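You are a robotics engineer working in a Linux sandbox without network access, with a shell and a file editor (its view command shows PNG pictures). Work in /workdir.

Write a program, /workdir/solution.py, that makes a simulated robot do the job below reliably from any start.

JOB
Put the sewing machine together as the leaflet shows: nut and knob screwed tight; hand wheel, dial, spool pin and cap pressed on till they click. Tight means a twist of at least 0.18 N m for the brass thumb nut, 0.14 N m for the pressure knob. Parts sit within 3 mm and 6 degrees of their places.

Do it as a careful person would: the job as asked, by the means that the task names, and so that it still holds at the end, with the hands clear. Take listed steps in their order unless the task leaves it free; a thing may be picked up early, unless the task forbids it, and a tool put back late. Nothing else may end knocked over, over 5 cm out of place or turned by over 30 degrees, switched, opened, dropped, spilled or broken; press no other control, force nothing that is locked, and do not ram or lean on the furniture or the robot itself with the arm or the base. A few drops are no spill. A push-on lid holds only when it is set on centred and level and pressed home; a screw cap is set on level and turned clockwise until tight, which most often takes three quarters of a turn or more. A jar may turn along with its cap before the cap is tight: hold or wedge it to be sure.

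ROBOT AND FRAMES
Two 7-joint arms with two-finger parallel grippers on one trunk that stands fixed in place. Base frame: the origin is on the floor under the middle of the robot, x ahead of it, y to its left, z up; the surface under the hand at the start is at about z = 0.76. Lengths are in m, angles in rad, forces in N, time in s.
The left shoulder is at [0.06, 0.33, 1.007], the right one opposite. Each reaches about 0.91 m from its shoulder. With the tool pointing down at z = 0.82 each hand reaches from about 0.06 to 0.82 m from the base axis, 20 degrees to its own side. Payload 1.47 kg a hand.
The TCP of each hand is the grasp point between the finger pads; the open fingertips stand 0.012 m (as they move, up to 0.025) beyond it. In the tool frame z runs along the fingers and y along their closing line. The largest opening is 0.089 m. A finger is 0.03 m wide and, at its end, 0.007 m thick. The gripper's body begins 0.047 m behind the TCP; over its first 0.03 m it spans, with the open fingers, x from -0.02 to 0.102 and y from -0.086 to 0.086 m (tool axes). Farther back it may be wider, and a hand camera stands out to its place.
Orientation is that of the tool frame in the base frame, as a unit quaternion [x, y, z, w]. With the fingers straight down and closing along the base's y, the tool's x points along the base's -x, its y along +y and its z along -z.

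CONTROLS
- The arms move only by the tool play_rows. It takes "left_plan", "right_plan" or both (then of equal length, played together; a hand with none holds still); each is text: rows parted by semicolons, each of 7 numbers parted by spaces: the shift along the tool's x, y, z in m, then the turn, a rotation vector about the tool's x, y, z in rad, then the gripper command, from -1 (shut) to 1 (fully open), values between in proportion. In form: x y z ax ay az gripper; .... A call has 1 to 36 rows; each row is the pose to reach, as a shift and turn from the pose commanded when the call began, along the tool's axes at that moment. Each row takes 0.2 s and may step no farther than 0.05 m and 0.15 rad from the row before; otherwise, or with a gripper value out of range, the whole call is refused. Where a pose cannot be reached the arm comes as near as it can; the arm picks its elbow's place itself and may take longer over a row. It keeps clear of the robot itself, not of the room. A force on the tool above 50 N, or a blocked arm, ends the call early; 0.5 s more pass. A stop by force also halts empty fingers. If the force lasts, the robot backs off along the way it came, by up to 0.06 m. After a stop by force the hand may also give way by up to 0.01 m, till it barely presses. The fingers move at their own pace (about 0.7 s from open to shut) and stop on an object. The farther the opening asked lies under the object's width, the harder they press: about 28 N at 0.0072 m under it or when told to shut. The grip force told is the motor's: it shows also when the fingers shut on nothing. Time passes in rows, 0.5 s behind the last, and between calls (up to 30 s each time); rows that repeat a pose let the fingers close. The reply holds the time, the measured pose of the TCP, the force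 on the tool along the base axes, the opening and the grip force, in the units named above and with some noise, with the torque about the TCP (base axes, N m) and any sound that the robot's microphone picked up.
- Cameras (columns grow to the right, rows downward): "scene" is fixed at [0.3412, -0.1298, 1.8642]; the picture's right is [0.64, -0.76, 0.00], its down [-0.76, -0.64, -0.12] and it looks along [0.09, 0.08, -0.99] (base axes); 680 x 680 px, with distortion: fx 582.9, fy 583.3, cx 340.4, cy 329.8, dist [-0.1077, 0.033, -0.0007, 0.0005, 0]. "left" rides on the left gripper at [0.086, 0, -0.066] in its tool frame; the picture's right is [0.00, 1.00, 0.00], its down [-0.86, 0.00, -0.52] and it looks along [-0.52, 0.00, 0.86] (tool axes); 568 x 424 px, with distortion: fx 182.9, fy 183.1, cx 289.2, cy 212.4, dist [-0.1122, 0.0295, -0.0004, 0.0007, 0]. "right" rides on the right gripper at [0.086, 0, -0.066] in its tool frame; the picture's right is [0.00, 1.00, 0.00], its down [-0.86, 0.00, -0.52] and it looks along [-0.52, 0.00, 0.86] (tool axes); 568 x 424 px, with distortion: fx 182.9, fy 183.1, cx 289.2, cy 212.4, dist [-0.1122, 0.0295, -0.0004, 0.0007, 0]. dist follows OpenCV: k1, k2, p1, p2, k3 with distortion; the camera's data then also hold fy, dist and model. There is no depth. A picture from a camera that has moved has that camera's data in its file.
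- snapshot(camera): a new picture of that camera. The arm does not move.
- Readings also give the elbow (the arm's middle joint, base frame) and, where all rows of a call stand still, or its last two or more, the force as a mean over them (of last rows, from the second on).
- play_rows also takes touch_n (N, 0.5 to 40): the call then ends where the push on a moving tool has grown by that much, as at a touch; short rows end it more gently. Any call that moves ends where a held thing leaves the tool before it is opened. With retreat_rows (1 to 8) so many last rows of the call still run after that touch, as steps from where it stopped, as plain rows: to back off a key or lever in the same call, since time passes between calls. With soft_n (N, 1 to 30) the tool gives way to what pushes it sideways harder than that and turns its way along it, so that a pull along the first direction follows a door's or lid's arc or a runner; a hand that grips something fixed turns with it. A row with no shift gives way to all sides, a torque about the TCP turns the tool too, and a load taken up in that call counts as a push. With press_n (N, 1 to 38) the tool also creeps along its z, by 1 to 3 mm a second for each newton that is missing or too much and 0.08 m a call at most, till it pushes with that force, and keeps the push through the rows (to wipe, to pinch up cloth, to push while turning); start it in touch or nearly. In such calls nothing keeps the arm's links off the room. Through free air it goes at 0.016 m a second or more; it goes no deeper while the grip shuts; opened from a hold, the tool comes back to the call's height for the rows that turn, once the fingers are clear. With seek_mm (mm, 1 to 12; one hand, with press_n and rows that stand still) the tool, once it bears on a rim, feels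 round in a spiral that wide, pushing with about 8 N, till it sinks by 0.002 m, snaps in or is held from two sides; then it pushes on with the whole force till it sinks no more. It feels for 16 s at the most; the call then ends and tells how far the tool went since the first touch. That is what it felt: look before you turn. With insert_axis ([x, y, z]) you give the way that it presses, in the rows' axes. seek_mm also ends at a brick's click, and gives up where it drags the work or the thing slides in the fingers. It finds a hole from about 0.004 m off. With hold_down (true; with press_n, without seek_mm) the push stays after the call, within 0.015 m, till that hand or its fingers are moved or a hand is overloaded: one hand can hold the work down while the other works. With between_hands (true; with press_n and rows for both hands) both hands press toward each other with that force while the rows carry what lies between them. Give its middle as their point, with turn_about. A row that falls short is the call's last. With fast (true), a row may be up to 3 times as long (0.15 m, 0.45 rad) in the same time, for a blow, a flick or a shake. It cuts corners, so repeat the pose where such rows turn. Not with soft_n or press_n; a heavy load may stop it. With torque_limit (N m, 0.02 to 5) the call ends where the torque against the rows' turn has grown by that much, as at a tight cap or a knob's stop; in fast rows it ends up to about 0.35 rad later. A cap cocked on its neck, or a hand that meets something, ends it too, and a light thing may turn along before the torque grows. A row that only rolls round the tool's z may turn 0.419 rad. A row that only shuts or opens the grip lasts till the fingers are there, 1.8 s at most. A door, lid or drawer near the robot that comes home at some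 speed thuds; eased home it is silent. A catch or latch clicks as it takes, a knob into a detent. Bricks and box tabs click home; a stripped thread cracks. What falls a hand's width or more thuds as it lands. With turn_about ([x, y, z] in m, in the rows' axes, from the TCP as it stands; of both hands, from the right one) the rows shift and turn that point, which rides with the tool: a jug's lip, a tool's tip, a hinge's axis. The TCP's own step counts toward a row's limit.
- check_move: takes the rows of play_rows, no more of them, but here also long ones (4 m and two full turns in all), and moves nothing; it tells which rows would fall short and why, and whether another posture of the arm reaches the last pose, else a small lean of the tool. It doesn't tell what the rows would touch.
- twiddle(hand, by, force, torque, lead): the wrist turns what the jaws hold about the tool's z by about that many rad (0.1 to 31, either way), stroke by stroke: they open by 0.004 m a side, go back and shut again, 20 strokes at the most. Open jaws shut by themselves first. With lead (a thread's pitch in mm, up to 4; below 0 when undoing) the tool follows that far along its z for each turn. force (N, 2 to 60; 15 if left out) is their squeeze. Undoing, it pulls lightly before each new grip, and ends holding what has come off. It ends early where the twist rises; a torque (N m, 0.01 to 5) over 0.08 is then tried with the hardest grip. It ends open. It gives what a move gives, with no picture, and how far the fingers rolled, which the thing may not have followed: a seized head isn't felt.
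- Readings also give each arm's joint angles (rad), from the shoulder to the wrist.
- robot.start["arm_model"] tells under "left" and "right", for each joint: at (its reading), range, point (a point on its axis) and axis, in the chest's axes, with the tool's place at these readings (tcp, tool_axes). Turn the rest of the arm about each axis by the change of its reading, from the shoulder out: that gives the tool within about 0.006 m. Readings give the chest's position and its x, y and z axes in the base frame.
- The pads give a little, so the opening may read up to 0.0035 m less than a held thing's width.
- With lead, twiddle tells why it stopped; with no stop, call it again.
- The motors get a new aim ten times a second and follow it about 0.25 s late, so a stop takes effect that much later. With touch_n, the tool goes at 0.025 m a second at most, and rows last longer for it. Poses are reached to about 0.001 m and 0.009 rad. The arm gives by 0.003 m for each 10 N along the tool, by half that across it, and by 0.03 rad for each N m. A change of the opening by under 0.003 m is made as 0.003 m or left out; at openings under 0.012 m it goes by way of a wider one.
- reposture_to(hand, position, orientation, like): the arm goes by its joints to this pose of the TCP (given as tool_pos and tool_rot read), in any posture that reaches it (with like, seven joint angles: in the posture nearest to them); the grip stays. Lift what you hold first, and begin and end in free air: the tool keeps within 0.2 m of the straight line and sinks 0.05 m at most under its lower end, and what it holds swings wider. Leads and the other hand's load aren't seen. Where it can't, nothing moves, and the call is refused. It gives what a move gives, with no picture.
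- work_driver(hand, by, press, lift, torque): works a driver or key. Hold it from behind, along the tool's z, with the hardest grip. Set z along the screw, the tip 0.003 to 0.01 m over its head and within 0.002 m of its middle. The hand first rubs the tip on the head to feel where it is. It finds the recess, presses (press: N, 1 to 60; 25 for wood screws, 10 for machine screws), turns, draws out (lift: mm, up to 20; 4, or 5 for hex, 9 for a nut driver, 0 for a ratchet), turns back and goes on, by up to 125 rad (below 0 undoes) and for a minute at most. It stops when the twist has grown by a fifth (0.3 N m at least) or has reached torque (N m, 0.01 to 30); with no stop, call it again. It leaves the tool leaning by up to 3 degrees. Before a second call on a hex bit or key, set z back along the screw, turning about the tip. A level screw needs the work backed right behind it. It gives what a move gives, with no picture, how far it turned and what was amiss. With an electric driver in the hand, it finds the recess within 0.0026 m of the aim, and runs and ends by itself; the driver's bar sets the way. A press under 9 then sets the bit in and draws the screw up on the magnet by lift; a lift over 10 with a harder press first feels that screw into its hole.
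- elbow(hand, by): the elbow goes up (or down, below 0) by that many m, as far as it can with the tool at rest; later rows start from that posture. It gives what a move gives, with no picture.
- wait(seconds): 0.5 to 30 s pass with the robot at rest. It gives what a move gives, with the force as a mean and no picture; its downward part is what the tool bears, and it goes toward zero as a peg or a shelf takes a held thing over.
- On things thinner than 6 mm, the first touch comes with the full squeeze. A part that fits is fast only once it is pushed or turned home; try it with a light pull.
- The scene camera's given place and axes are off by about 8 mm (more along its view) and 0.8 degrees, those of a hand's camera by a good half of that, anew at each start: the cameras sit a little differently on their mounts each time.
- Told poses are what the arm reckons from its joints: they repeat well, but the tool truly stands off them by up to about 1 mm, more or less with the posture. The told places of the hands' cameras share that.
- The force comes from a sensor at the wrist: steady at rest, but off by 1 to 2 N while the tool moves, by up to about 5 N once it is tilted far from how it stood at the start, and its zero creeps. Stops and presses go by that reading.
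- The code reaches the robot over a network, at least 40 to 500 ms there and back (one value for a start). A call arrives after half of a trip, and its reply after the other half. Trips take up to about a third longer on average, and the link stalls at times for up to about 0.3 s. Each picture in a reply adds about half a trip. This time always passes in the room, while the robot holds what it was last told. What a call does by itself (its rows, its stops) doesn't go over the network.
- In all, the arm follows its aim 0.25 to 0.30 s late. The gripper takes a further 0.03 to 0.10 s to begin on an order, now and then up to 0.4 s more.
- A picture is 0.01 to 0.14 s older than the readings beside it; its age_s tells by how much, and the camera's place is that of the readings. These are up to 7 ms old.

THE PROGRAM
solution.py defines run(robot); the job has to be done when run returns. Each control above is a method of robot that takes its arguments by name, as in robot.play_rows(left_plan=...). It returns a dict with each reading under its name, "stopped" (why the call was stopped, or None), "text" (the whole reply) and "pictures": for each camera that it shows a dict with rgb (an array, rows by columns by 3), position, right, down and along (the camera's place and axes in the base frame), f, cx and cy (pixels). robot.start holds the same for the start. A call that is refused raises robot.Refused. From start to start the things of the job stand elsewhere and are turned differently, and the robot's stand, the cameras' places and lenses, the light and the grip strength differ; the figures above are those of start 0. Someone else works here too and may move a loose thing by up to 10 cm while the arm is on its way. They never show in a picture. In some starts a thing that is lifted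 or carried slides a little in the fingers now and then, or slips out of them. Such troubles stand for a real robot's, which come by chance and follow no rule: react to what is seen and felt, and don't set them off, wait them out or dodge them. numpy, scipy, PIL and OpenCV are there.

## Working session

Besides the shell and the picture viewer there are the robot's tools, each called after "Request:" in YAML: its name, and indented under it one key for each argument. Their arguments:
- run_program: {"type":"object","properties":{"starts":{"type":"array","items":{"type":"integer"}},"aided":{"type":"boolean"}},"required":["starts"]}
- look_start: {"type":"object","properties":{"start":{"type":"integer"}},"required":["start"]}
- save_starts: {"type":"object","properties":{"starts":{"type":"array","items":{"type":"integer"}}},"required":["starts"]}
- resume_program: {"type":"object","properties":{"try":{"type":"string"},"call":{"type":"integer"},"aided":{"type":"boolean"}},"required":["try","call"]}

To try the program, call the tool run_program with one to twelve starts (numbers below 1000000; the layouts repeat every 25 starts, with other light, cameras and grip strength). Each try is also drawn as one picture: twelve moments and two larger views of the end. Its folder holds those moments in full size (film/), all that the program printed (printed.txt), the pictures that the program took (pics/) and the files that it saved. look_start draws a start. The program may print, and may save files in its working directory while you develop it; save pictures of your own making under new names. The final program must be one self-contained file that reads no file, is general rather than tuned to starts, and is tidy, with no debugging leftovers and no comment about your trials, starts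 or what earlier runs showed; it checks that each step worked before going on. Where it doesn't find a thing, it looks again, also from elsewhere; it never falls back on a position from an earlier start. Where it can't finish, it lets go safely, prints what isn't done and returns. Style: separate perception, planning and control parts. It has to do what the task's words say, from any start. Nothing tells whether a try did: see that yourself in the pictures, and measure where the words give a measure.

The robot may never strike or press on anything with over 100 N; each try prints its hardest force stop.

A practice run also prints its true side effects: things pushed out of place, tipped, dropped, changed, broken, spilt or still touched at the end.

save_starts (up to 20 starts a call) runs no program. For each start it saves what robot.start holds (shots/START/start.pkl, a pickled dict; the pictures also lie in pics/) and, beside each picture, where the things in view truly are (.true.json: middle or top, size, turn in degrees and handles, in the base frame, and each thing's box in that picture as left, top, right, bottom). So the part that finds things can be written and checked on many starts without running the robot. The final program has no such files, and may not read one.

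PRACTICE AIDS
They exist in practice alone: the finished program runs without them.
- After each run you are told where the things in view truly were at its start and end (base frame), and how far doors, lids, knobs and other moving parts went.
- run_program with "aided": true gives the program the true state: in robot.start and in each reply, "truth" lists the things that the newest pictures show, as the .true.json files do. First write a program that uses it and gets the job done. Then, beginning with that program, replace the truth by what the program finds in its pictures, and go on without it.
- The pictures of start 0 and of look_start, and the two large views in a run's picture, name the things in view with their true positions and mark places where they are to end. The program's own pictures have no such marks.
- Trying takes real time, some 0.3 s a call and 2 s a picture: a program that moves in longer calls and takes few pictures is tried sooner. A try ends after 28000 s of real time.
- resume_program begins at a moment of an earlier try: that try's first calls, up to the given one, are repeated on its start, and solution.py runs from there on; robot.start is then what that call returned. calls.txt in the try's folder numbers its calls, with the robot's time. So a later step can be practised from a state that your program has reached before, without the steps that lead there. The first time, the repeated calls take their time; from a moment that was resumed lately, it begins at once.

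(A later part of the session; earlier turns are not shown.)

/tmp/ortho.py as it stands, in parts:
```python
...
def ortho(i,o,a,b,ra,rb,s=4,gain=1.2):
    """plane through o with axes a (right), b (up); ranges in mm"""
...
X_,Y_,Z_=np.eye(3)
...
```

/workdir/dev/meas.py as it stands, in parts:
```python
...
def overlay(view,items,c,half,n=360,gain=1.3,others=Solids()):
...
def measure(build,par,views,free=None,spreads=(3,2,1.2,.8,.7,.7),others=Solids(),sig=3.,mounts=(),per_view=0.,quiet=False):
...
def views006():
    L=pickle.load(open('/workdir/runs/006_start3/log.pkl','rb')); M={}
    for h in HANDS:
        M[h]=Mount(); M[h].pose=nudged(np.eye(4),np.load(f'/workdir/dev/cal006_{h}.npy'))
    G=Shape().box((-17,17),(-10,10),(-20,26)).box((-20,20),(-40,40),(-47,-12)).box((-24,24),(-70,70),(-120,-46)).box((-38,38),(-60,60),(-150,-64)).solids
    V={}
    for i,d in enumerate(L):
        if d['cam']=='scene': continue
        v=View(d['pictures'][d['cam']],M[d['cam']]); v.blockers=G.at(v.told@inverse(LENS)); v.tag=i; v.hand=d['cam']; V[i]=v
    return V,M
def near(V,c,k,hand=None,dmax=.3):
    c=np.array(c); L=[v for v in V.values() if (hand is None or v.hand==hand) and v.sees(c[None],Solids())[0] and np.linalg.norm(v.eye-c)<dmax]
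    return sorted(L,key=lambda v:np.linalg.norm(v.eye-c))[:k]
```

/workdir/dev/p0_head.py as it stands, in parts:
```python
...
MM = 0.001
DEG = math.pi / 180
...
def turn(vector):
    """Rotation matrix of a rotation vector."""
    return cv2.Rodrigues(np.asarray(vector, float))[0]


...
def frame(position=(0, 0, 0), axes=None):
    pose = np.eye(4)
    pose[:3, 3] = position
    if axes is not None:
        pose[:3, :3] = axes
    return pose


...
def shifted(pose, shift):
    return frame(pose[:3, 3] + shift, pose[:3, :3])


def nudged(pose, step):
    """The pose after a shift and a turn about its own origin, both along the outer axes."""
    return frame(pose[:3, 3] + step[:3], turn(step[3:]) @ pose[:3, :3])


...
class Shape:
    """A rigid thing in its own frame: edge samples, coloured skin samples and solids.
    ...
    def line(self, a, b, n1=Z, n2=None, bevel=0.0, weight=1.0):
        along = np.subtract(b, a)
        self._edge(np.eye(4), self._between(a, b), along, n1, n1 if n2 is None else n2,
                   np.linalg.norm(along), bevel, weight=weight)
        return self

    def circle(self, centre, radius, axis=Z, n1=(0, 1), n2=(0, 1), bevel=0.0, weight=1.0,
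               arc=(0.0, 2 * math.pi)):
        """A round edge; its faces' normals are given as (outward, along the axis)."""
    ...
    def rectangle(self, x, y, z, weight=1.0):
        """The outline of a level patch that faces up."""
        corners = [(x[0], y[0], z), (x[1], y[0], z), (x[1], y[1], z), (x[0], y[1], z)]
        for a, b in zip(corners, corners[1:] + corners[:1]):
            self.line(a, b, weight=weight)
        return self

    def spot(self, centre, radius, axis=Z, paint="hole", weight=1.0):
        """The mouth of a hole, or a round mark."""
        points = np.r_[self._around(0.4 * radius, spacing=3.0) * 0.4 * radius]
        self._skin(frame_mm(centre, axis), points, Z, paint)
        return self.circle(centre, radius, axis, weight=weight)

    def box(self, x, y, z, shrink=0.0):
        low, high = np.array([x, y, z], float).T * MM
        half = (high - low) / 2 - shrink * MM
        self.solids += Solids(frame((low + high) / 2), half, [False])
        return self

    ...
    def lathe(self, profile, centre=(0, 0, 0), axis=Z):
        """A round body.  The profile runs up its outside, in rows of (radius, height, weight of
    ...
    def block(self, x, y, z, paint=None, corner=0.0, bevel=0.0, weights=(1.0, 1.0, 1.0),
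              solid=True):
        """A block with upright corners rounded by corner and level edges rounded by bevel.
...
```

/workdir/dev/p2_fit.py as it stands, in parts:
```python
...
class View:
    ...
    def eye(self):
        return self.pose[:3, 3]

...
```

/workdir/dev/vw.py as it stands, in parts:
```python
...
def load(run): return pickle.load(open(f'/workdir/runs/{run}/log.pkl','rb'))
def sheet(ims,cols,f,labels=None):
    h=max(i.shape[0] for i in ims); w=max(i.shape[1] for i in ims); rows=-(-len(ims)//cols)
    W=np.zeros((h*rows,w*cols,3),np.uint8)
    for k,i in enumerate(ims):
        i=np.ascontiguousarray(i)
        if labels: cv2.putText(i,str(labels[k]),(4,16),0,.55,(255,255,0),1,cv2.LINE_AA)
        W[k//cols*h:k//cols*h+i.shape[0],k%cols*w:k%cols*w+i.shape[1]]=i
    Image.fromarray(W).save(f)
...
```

View /tmp/a.png

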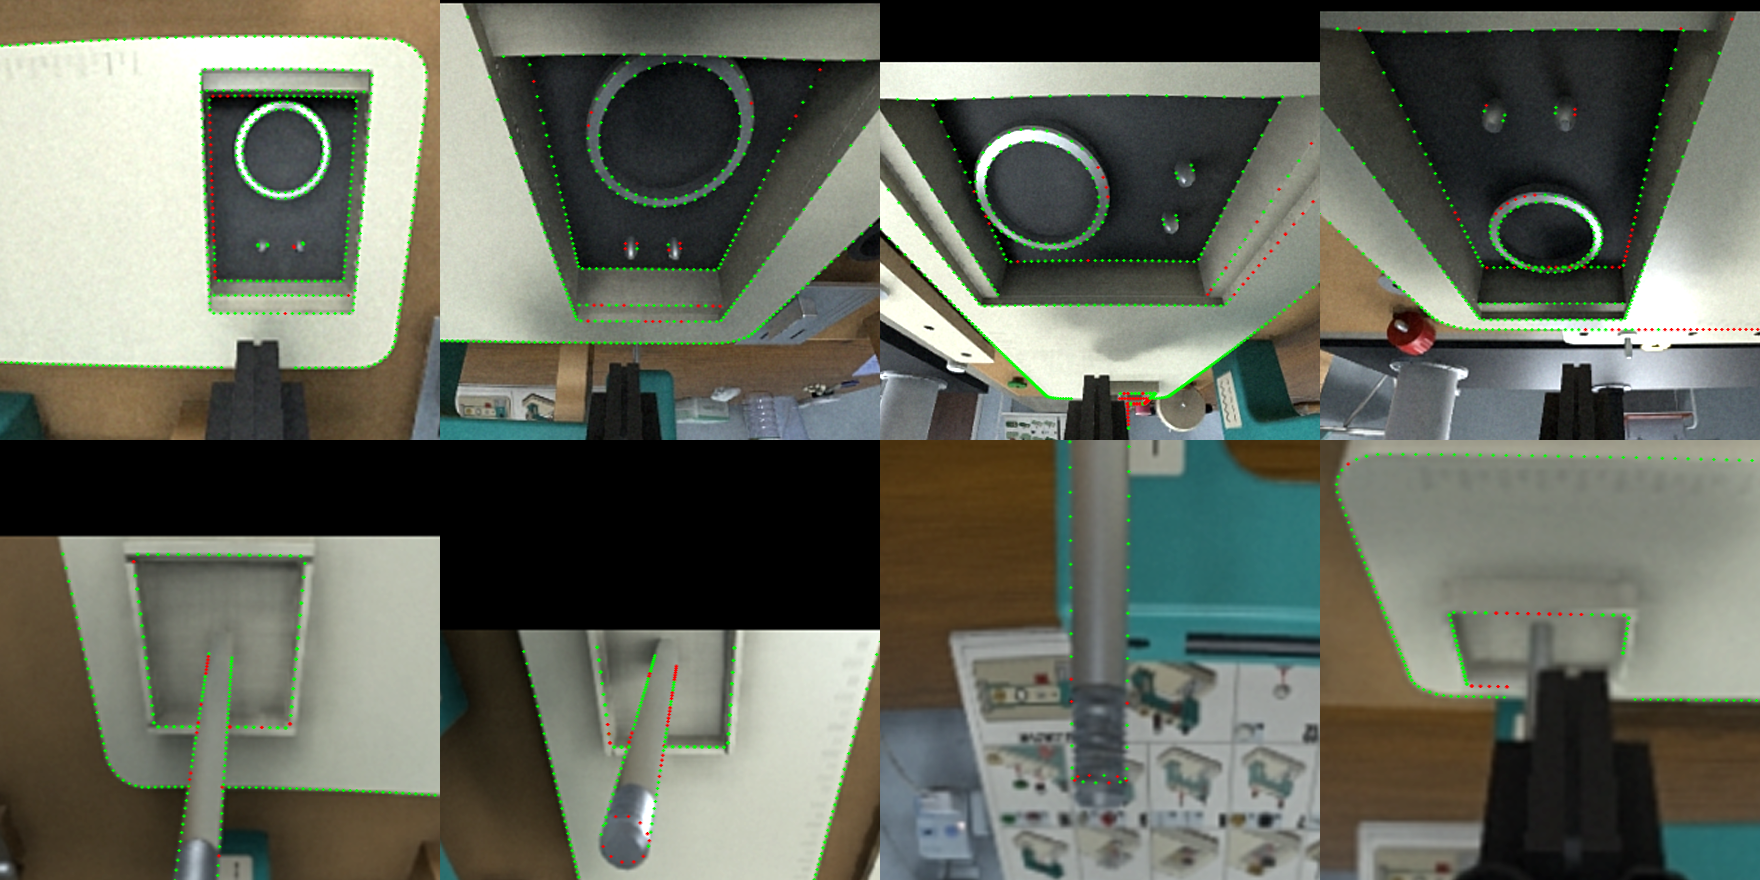

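```bash
cd /workdir; python3 - <<'EOF'
import re
s=open('/workdir/dev/meas.py').read()
s=s.replace("M[h].pose=nudged(np.eye(4),np.load(f'/workdir/dev/cal006_{h}.npy'))","M[h].pose=nudged(np.eye(4),np.array({'left':[.76,-3.0,-2.05,-.02,-.19,-.24],'right':[-.45,.2,-4.1,-.08,.13,-.76]}[h])*np.array([1e-3]*3+[DEG]*3))")
s=s.replace("v.blockers=G.at(","v.told=shifted(v.told,np.array([.92e-3,-.3e-3,0])); v.blockers=G.at(")
open('/workdir/dev/meas.py','w').write(s)
EOF
cat > /tmp/m2.py <<'EOF'
exec(open('/workdir/dev/meas.py').read())
V,M=views006(); ims=[]
def at(p,R=None): return frame(np.array([p.X,p.Y,p.Z])*MM,R)
def go(name,f,par,half,k=7,fixed=(),hand=None,ids=None,dz=6):
    c=np.array([par['X'],par['Y'],par['Z']+dz])*MM; vs=[V[i] for i in ids] if ids else near(V,c,k,hand); print(name,[v.tag for v in vs])
    keep=[v.told.copy() for v in vs]
    par,S,T=measure(f,par,vs,[k for k in par if k not in fixed],spreads=(2,1.5,1.2,.8,.7),sig=1.5,per_view=.25)
    ims.extend([overlay(v,[(S,T)],c,half,230) for v in vs[:4]])
    for v,t in zip(vs,keep): v.told=t
go('case',lambda p:(Shape(1.5).lathe([(0,0,0,None),(p.r,0,1,None),(p.r,p.h,1,None),(p.ri,p.h,1,None),(p.ri,p.f,0,None)]),at(p)),dict(X=474,Y=191,Z=769,r=16,h=8.6,ri=11,f=2),.022)
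go('bobbin',lambda p:(Shape(1.5).lathe([(0,0,0,None),(p.r,0,0,None),(p.r,p.t,1,None),(p.rt,p.t,0,None),(p.rt,p.h-p.t,0,None),(p.r,p.h-p.t,0,None),(p.r,p.h,1,None),(0,p.h,0,None)]).spot((0,0,p.h),p.ri),at(p)),dict(X=383,Y=172,Z=769,r=10,h=12,ri=2.8,t=1,rt=9),.017)
go('knob',lambda p:(Shape(1.5).lathe([(0,0,0,None),(p.r,0,1,None),(p.r,p.h1,1,None),(p.r2,p.h,1,None),(0,p.h,0,None)]),at(p)),dict(X=514,Y=292,Z=769,r=12.3,h=17,h1=13.5,r2=10.5),.02)
go('dog',lambda p:(Shape(1.5).block((-p.a,p.a),(-p.b,p.b),(0,p.h),corner=1.5,bevel=.5).spot((0,p.d,p.h),p.ri).spot((0,-p.d,p.h),p.ri).box((-9,9),(-14,-12),(12,14.5)).box((-9,9),(12,14),(12,14.5)).box((-9,9),(-1,1),(12,14.5)),at(p,turn(Z*p.yaw*.01))),dict(X=451,Y=240,Z=769,yaw=0,a=10,b=14,h=13,d=8,ri=2.8),.022)
go('nut',lambda p:(Shape(1.5).lathe([(0,p.h0,0,None),(p.r,p.h0,1,None),(p.r,p.h-p.c,0,None),(p.r-p.c,p.h,1,None),(0,p.h,0,None)]).spot((0,0,p.h),p.ri),at(p)),dict(X=267,Y=2,Z=760,r=13.2,h=14,h0=4,c=.7,ri=4.2),.02,fixed=['Z'],ids=[64,65,66,32,34,26])
go('cap',lambda p:(Shape(1.5).lathe([(0,0,0,None),(p.r,0,1,None),(p.r,p.h1,1,None),(p.r2,p.h,1,None),(0,p.h,0,None)]),at(p)),dict(X=260,Y=-156,Z=760,r=12,h=12,h1=9,r2=10),.02,hand='right')
go('felt',lambda p:(Shape(1.5).lathe([(0,0,0,None),(p.r,0,1,None),(p.r,p.h,1,None),(0,p.h,0,None)]).spot((0,0,p.h),p.ri),at(p)),dict(X=330,Y=-200,Z=777,r=14,h=4,ri=3.5),.02,hand='right',dz=2)
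go('reel',lambda p:(Shape(1.5).lathe([(0,0,0,None),(p.r,0,1,None),(p.r,p.h-2,1,None),(p.r,p.h,0,None),(0,p.h,0,None)]).circle((0,0,p.h),p.r2).spot((0,0,p.h),p.ri),at(p)),dict(X=522,Y=-285,Z=769,r=12.3,h=40,ri=3.5,r2=11),.03,hand='right',dz=30)
go('dial',lambda p:(Shape(1.5).lathe([(0,0,0,None),(p.r2,0,1,None),(p.r,2,0,None),(p.r,p.h,1,None),(p.rs,p.h,0,None),(p.rs,p.l-2,0,None),(p.rs-1.5,p.l,1,None),(0,p.l,0,None)]),at(p,turn(Y*math.pi/2))),dict(X=310,Y=200,Z=783,r=14,r2=12.5,h=19,l=30,rs=3),.028,dz=0)
go('wheel',lambda p:(Shape(2).lathe([(0,0,0,None),(p.r3,0,1,None),(p.r2,0,1,None),(p.r,p.c,1,None),(p.r,p.h-p.c,1,None),(p.r2,p.h,1,None),(p.rs,p.h,0,None),(p.rs,p.l-2,0,None),(p.rs-1.5,p.l,1,None),(0,p.l,0,None)]),at(p,turn(-X*math.pi/2))),dict(X=566,Y=-233,Z=805,r=36,r2=33,r3=28,c=2,h=20,l=31,rs=3),.05,dz=0,ids=[53,54,55,43,56,57,44,47,51,42])
go('pin',lambda p:(Shape(1.5).lathe([(0,0,0,None),(p.rf,0,1,None),(p.rf,p.t,1,None),(p.r,p.t,0,None),(p.r,p.h1,0,None),(p.r2,p.h1+2,0,None),(p.r2,p.h-1.5,0,None),(1,p.h,1,None),(0,p.h,0,None)]),at(p)),dict(X=565,Y=-285,Z=783,rf=8,t=2.5,r=3,h1=44,r2=2.2,h=55),.04,dz=25,ids=[53,54,56,57,55])
go('bar',lambda p:(Shape(1.5).lathe([(0,0,0,None),(p.r,0,1,None),(p.r,p.h-p.c,1,None),(p.r-p.c,p.h,1,None),(0,p.h,0,None)]),at(p)),dict(X=565,Y=280,Z=881,r=7,h=17,c=1.2),.025,ids=[24,25,22,39])
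sheet(ims,8,'/tmp/a.png')
EOF
time python3 /tmp/m2.py
```

```text
case [10, 13, 12, 11, 16, 19, 15]
X=473.55 Y=191.12 Z=770.39(±0.2) r=15.77 h=7.80 ri=11.06 f=2.00(±1.5) | support 0.81
bobbin [26, 30, 29, 27, 12, 28, 31]
X=382.71 Y=172.05 Z=768.72(±0.9) r=10.21 h=12.17(±0.9) ri=2.95 t=0.55(±0.9) rt=9.28 | support 0.84
knob [21, 17, 10, 14, 23, 11, 24]
X=513.66 Y=292.19 Z=769.71 r=12.56 h=15.42 h1=11.78 r2=10.89 | support 0.76
dog [10, 16, 13, 15, 11, 12, 30]
X=450.63 Y=240.01 Z=769.12(±0.2) yaw=-0.15(±0.2) a=9.96 b=13.82 h=12.86 d=7.98 ri=2.76 | support 0.76
nut [64, 65, 66, 32, 34, 26]
X=267.56 Y=1.26 r=13.60 h=14.05(±0.2) h0=4.61(±0.2) c=0.65 ri=4.11 | support 0.79
cap [62, 59, 63, 61, 60, 58, 64]
X=261.15 Y=-157.14 Z=760.63(±0.2) r=12.06 h=11.31 h1=7.94 r2=10.12 | support 0.75
felt [59, 61, 60, 62, 58, 63, 42]
X=330.91 Y=-200.62 Z=777.48(±0.2) r=13.80 h=3.68 ri=3.64 | support 0.78
reel [54, 56, 57, 62]
X=522.24 Y=-285.17 Z=772.83(±0.2) r=12.40 h=36.25(±0.2) ri=3.52 r2=11.00 | support 0.74
dial [29, 30, 26, 28, 31, 27, 12]
X=310.41 Y=200.13 Z=783.08 r=13.92 r2=13.84 h=19.34 l=29.28 rs=2.98 | support 0.79
wheel [53, 54, 55, 43, 56, 57, 44, 47, 51, 42]
X=566.34 Y=-233.47 Z=805.60 r=36.05 r2=32.87 r3=27.82 c=3.02 h=18.12 l=31.55(±0.2) rs=2.23(±0.3) | support 0.68
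pin [53, 54, 56, 57, 55]
X=565.51 Y=-285.31 Z=781.87(±0.3) rf=8.02 t=3.76 r=3.08 h1=44.00(±1.5) r2=2.13 h=56.66(±0.2) | support 0.75
bar [24, 25, 22, 39]
X=564.45(±0.2) Y=280.37(±0.2) Z=881.27(±0.3) r=6.95 h=16.99 c=2.01 | support 0.70
real	0m8.583s
user	0m7.958s
sys	0m0.689s
```

View /tmp/a.png

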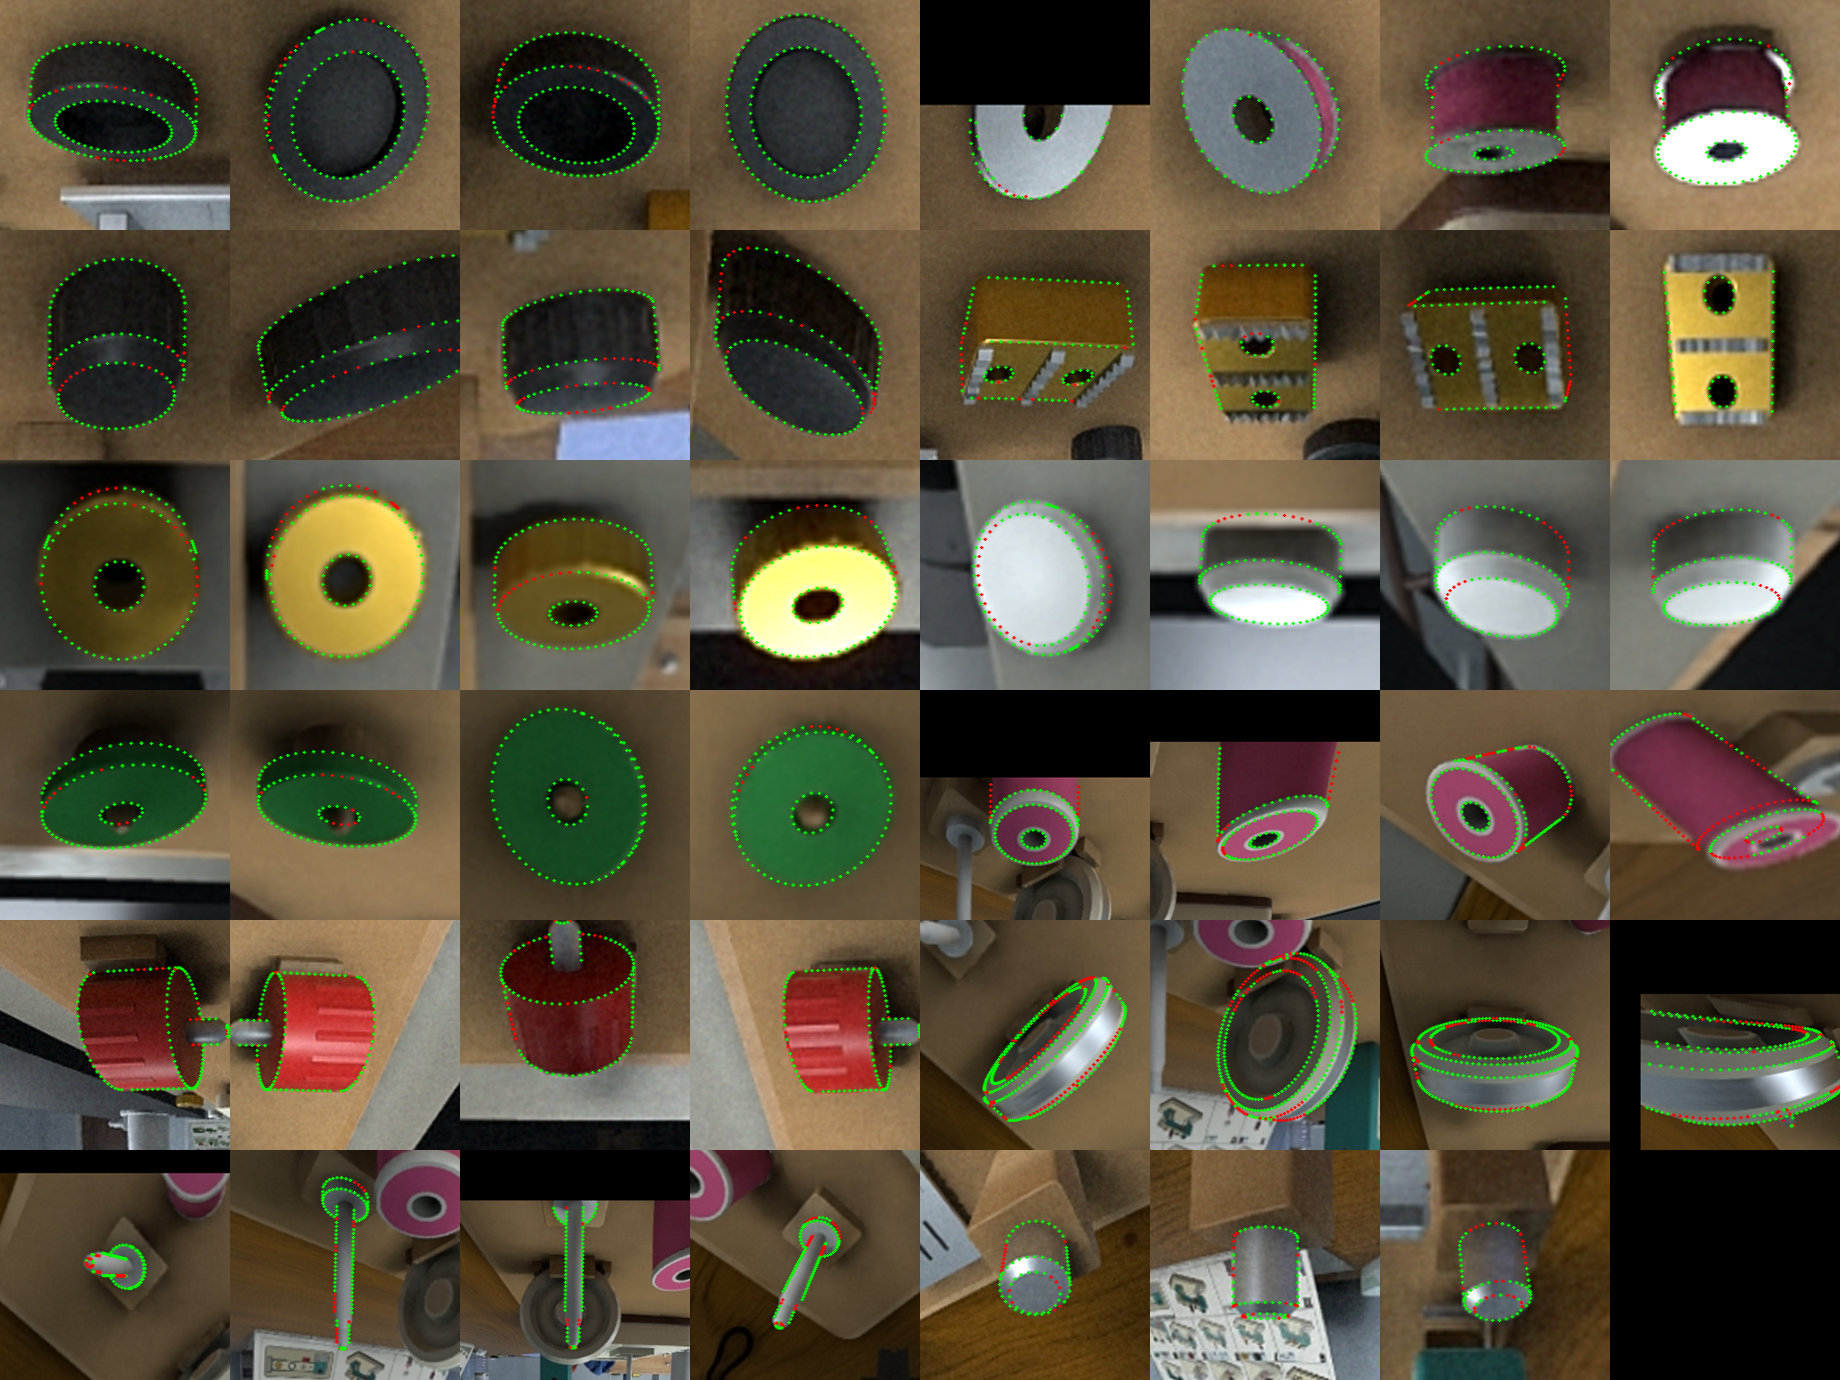

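```bash
cd /workdir; cat > /tmp/t.py <<'EOF'
exec(open('/tmp/ortho.py').read().split("if __name__")[0])
sheet([ortho(42,[566,0,0],Y_,Z_,(130,-130),(760,910),3.3),ortho(2,[566,0,0],Y_,Z_,(130,-130),(760,910),3.3),
       ortho(23,[0,85,0],X_,Z_,(640,520),(760,910),3.3),ortho(10,[566,0,0],Y_,Z_,(130,-130),(760,910),3.3),
       ortho(34,[0,0,787],Y_,X_,(110,-100),(270,390),4),ortho(18,[0,0,781],Y_,X_,(310,130),(495,615),4)],2,'/tmp/a.png',[42,2,23,10,34,18])
EOF
python3 /tmp/t.py
```

```text
(no output)
```

View /tmp/a.png

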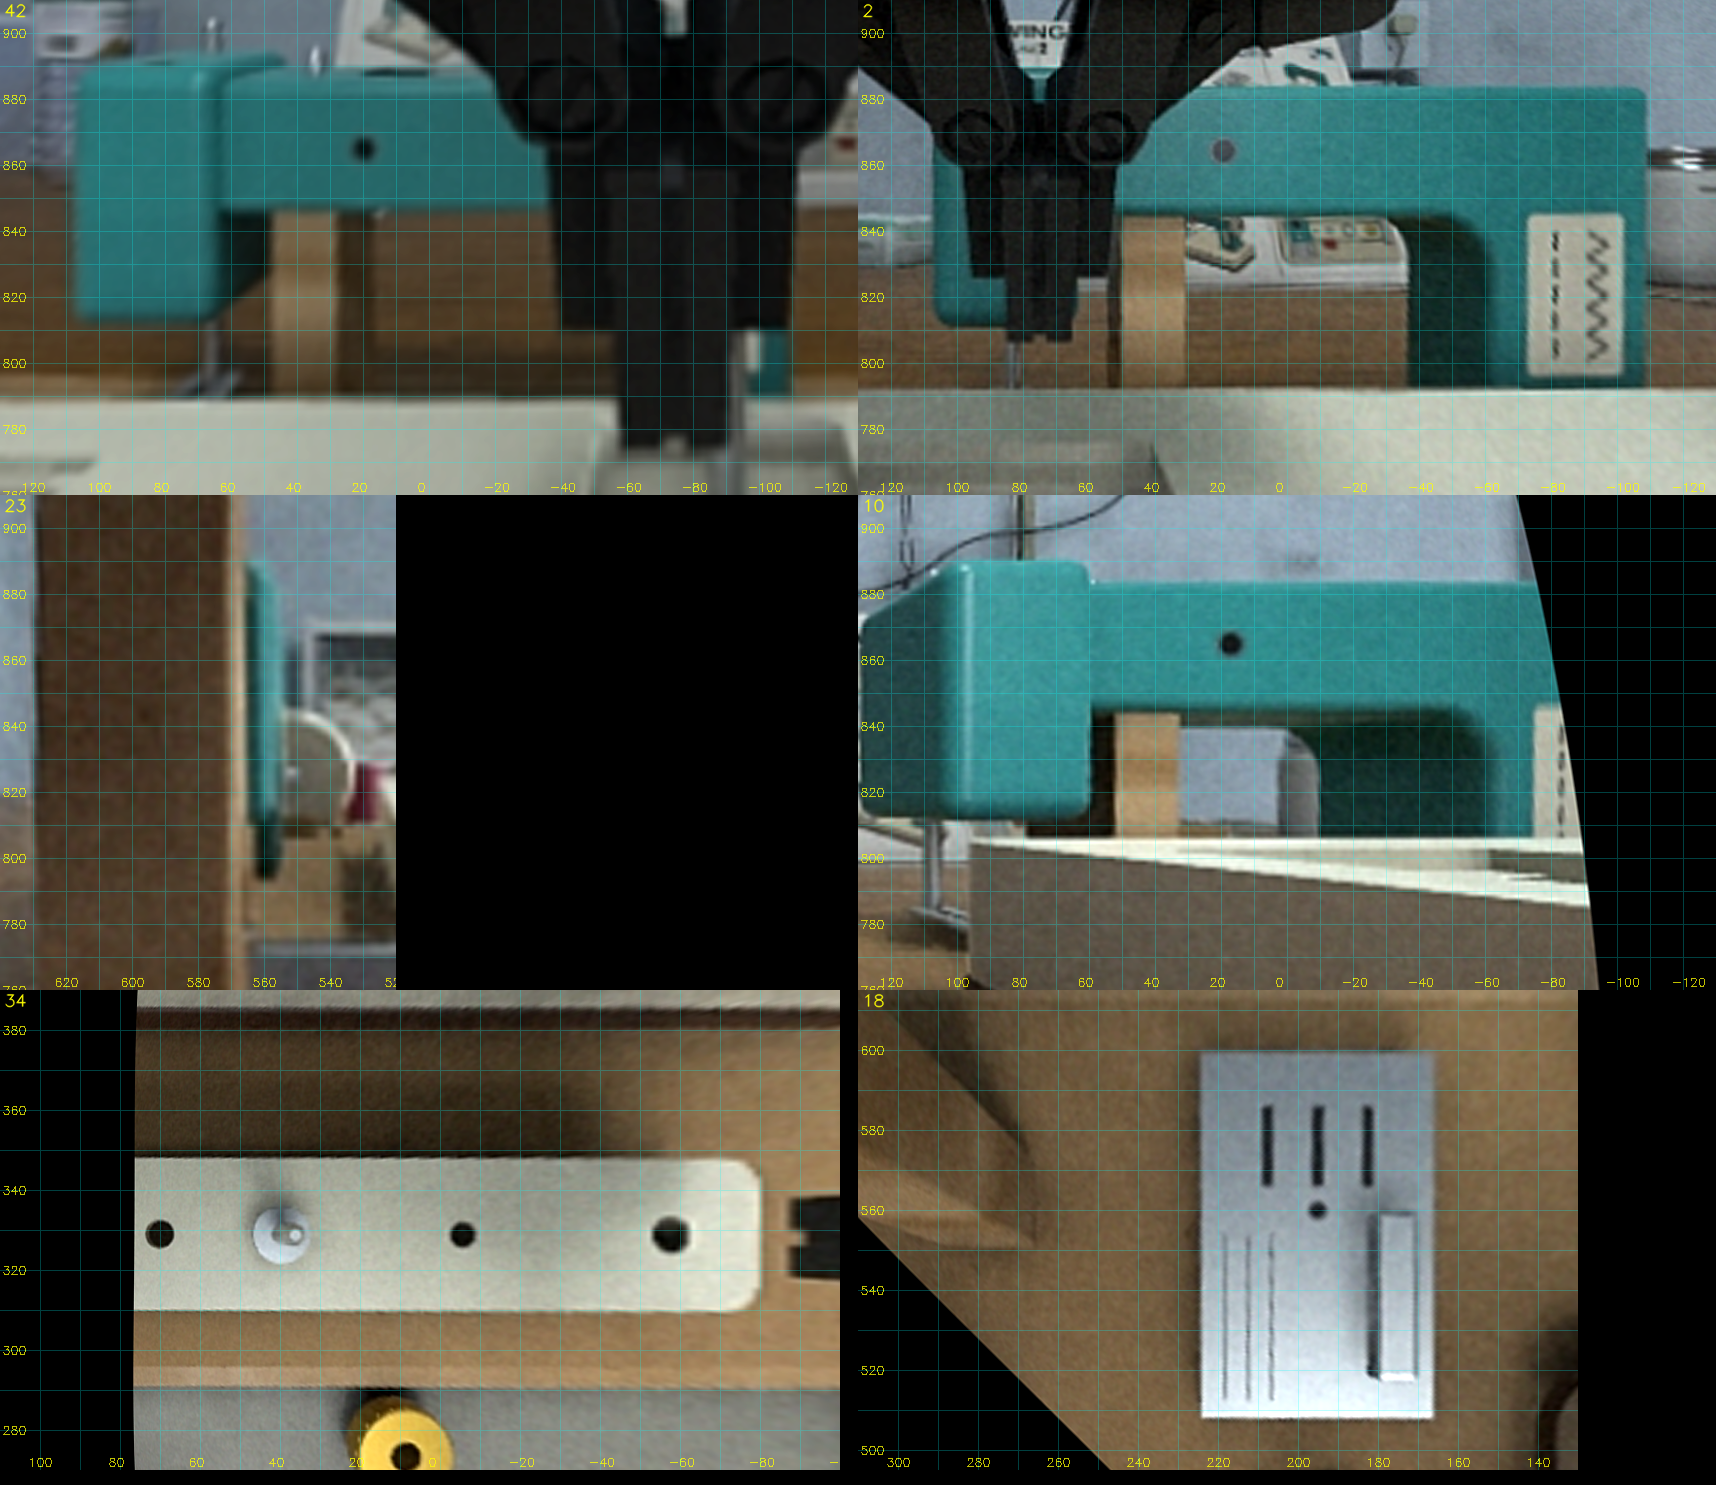

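```bash
cd /workdir; cat > /tmp/m3.py <<'EOF'
src=open('/tmp/m2.py').read().split("go('case'")[0].replace('half,230','half,400'); exec(src)
def arm(p):
    s=Shape(3)
    s.block((-p.b,p.b),(p.y0,p.y1+8),(p.z0,p.z1),corner=p.r,bevel=p.r,weights=(0,0,1))
    for k in(-1,1): s.line((k*p.b,36,p.z0),(k*p.b,p.y1,p.z0),k*X,-Z,1.5)
    s.block((-p.b,p.b),(p.y0,p.y2),(0,p.z1-3),corner=p.r,weights=(0,1,0))
    s.block((-p.h,p.h),(p.y1,p.y3),(p.z2,p.z3),corner=p.rh,bevel=p.rh)
    s.rectangle((-p.sw,p.sw),(p.s0,p.s1),p.z1).rectangle((-p.sv,p.sv),(p.s0,p.s1),p.z1)
    s.spot((0,0,p.z1),p.r0).spot((p.bx,p.by,p.z3),p.br).circle((p.bx,p.by,p.z3),p.br2)
    s.spot((-p.b,p.dy,p.dz),p.dr,-X).spot((p.wx,p.y0,p.wz),p.wr,-Y)
    s.lathe([(p.kr,p.z3,0,None),(p.kr,p.kz,1,None),(0,p.kz,0,None)],(p.kx,p.ky,0))
    s.lathe([(p.pr,p.z1,0,None),(p.pr,p.pz-2,0,None),(1,p.pz,1,None),(0,p.pz,0,None)],(0,p.py,0))
    s.box((-30,30),(114,134),(0,76))
    return s,at(p,turn(np.array([p.rx,p.ry,p.yaw])*.01))
go('arm',arm,dict(X=588,Y=-85,Z=769,rx=0,ry=0,yaw=0,b=22,y0=-24,y2=24,y1=148,y3=192,z0=76,z1=114,z2=44,z3=119,h=29,r=3,rh=6,sw=10,sv=3,s0=17,s1=110,r0=4.8,bx=-14,by=170,br=3.5,br2=6,dy=102,dz=95,dr=3.5,wx=0,wz=92,wr=4,kr=3,kz=131,kx=14,ky=170,pr=2.5,py=127,pz=122),.1,fixed=['Z'],ids=[36,37,48,51,38,39,40,41,49,50,52,45,44,10,2,47,42,20,18])
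def cover(p):
    s=Shape(3).block((-p.a,p.a),(p.y0,p.y1),(0,p.h),corner=p.c)
    s.spot((0,0,p.h),p.r0).spot((0,p.h1,p.h),p.r1).spot((0,p.h2,p.h),p.r2)
    s.lathe([(p.wr,p.h,0,None),(p.wr,p.wz,1,None),(p.sr,p.wz,0,None),(p.sr,p.sz-2,0,None),(1.2,p.sz,1,None),(0,p.sz,0,None)],(0,p.wy,0))
    return s,at(p,turn(Z*p.yaw*.01))
go('cover',cover,dict(X=330,Y=-58,Z=777,yaw=0,a=19,y0=-22,y1=142,h=10,c=8,r0=4.6,h1=52,r1=3,h2=128,r2=3.4,wy=98,wr=7,wz=12,sr=2.2,sz=27),.07,ids=[32,33,34,35,26,64,65,66,1,28])
def plate(p):
    s=Shape(3).block((-p.a,p.a),(-p.b,p.b),(0,p.h),corner=.5,bevel=.5).block((p.x0,p.x1),(p.y0,p.y1),(p.h,p.t),corner=1,bevel=1,weights=(.5,1,1))
    for y in(-p.d,0,p.d): s.rectangle((p.s0,p.s1),(y-p.sw,y+p.sw),p.h)
    s.spot((p.nx,0,p.h),p.nr)
    return s,at(p,turn(Z*p.yaw*.01))
go('plate',plate,dict(X=555,Y=195,Z=777,yaw=0,a=46,b=29.4,h=4,x0=-35,x1=5,y0=-24,y1=-16,t=17,d=12.5,s0=12,s1=32,sw=1.3,nx=6,nr=2),.06,ids=[17,18,19,20,9,10,12,22,39,16,21])
sheet(ims,4,'/tmp/a.png')
# racks and board
def rack(p):
    s=Shape(4).block((p.x0,p.x1),(p.y0,p.y1),(769,p.t),corner=1,bevel=.5); return s,np.eye(4)
go('post',rack,dict(X=565,Y=280,Z=830,x0=554,x1=576,y0=269,y1=291,t=881),.06,fixed='XYZ',ids=[24,25,22,21,23,17,9])
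go('pinblock',rack,dict(X=565,Y=-285,Z=775,x0=554,x1=576,y0=-296,y1=-274,t=782),.06,fixed='XYZ',ids=[53,54,57,55])
def board(p):
    s=Shape(8).block((p.x0,p.x1),(p.y0,p.y1),(760,p.t),corner=p.c,bevel=0,weights=(1,0,1)).box((390,520),(-135,135),(769,809)).box((560,620),(-110,110),(769,890)); return s,np.eye(4)
go('board',board,dict(X=455,Y=0,Z=769,x0=292,x1=612,y0=-322,y1=318,t=769,c=10),.06,fixed='XYZ',ids=[22,9,18,20,26,32,34,64,65,58,60,62,57,53,50,48,36,28])
EOF
time python3 /tmp/m3.py; python3 - <<'EOF'
exec(open('/tmp/ortho.py').read().split("if __name__")[0])
sheet([ortho(22,[0,0,769],Y_,X_,(360,140),(490,650),4),ortho(57,[0,0,769],Y_,X_,(-140,-360),(490,650),4),
       ortho(62,[0,0,769],Y_,X_,(-140,-360),(220,380),4),ortho(28,[0,0,769],Y_,X_,(360,140),(220,380),4)],2,'/tmp/b.png')
EOF
```

```text
arm [36, 37, 48, 51, 38, 39, 40, 41, 49, 50, 52, 45, 44, 10, 2, 47, 42, 20, 18]
X=587.38 Y=-85.52 rx=-0.18 ry=-0.22 yaw=-0.24 b=22.23 y0=-24.08 y2=24.01 y1=148.39 y3=192.26 z0=76.37 z1=115.48 z2=43.02 z3=120.63 h=28.63 r=4.77 rh=6.56 sw=9.91 sv=3.10 s0=16.58 s1=111.62 r0=4.63 bx=-14.26 by=170.34 br=3.75 br2=5.95 dy=104.78 dz=94.54 dr=3.42 wx=0.15 wz=90.00 wr=4.39 kr=2.31 kz=131.63 kx=15.59 ky=170.19 pr=2.61 py=128.08 pz=123.27(±0.2) | support 0.79
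cover [32, 33, 34, 35, 26, 64, 65, 66, 1, 28]
X=329.94 Y=-58.14 Z=777.15 yaw=-0.01 a=19.10 y0=-22.09 y1=142.08 h=10.00 c=8.33 r0=4.59 h1=52.06 r1=3.17 h2=128.05 r2=3.48 wy=98.05 wr=6.93 wz=12.90 sr=2.48 sz=27.20(±0.2) | support 0.81
plate [17, 18, 19, 20, 9, 10, 12, 22, 39, 16, 21]
X=554.62 Y=195.20 Z=777.16 yaw=-0.08 a=45.72 b=29.23 h=4.31 x0=-35.35 x1=3.39 y0=-25.53 y1=-12.17 t=16.73 d=12.48 s0=12.02(±0.2) s1=32.36(±0.2) sw=1.44 nx=6.05(±0.2) nr=2.04 | support 0.79
post [24, 25, 22, 21, 23, 17, 9]
x0=552.76 x1=576.31 y0=268.23 y1=291.98 t=881.32 | support 0.74
pinblock [53, 54, 57, 55]
x0=552.59(±0.2) x1=578.68(±0.2) y0=-295.06(±0.2) y1=-272.70(±0.2) t=780.65(±0.3) | support 0.54
board [22, 9, 18, 20, 26, 32, 34, 64, 65, 58, 60, 62, 57, 53, 50, 48, 36, 28]
x0=292.63 x1=609.73(±0.2) y0=-327.25(±0.4) y1=318.89(±0.2) t=771.90(±0.2) c=8.11(±0.7) | support 0.32
real	0m18.078s
user	0m13.572s
sys	0m0.779s
```

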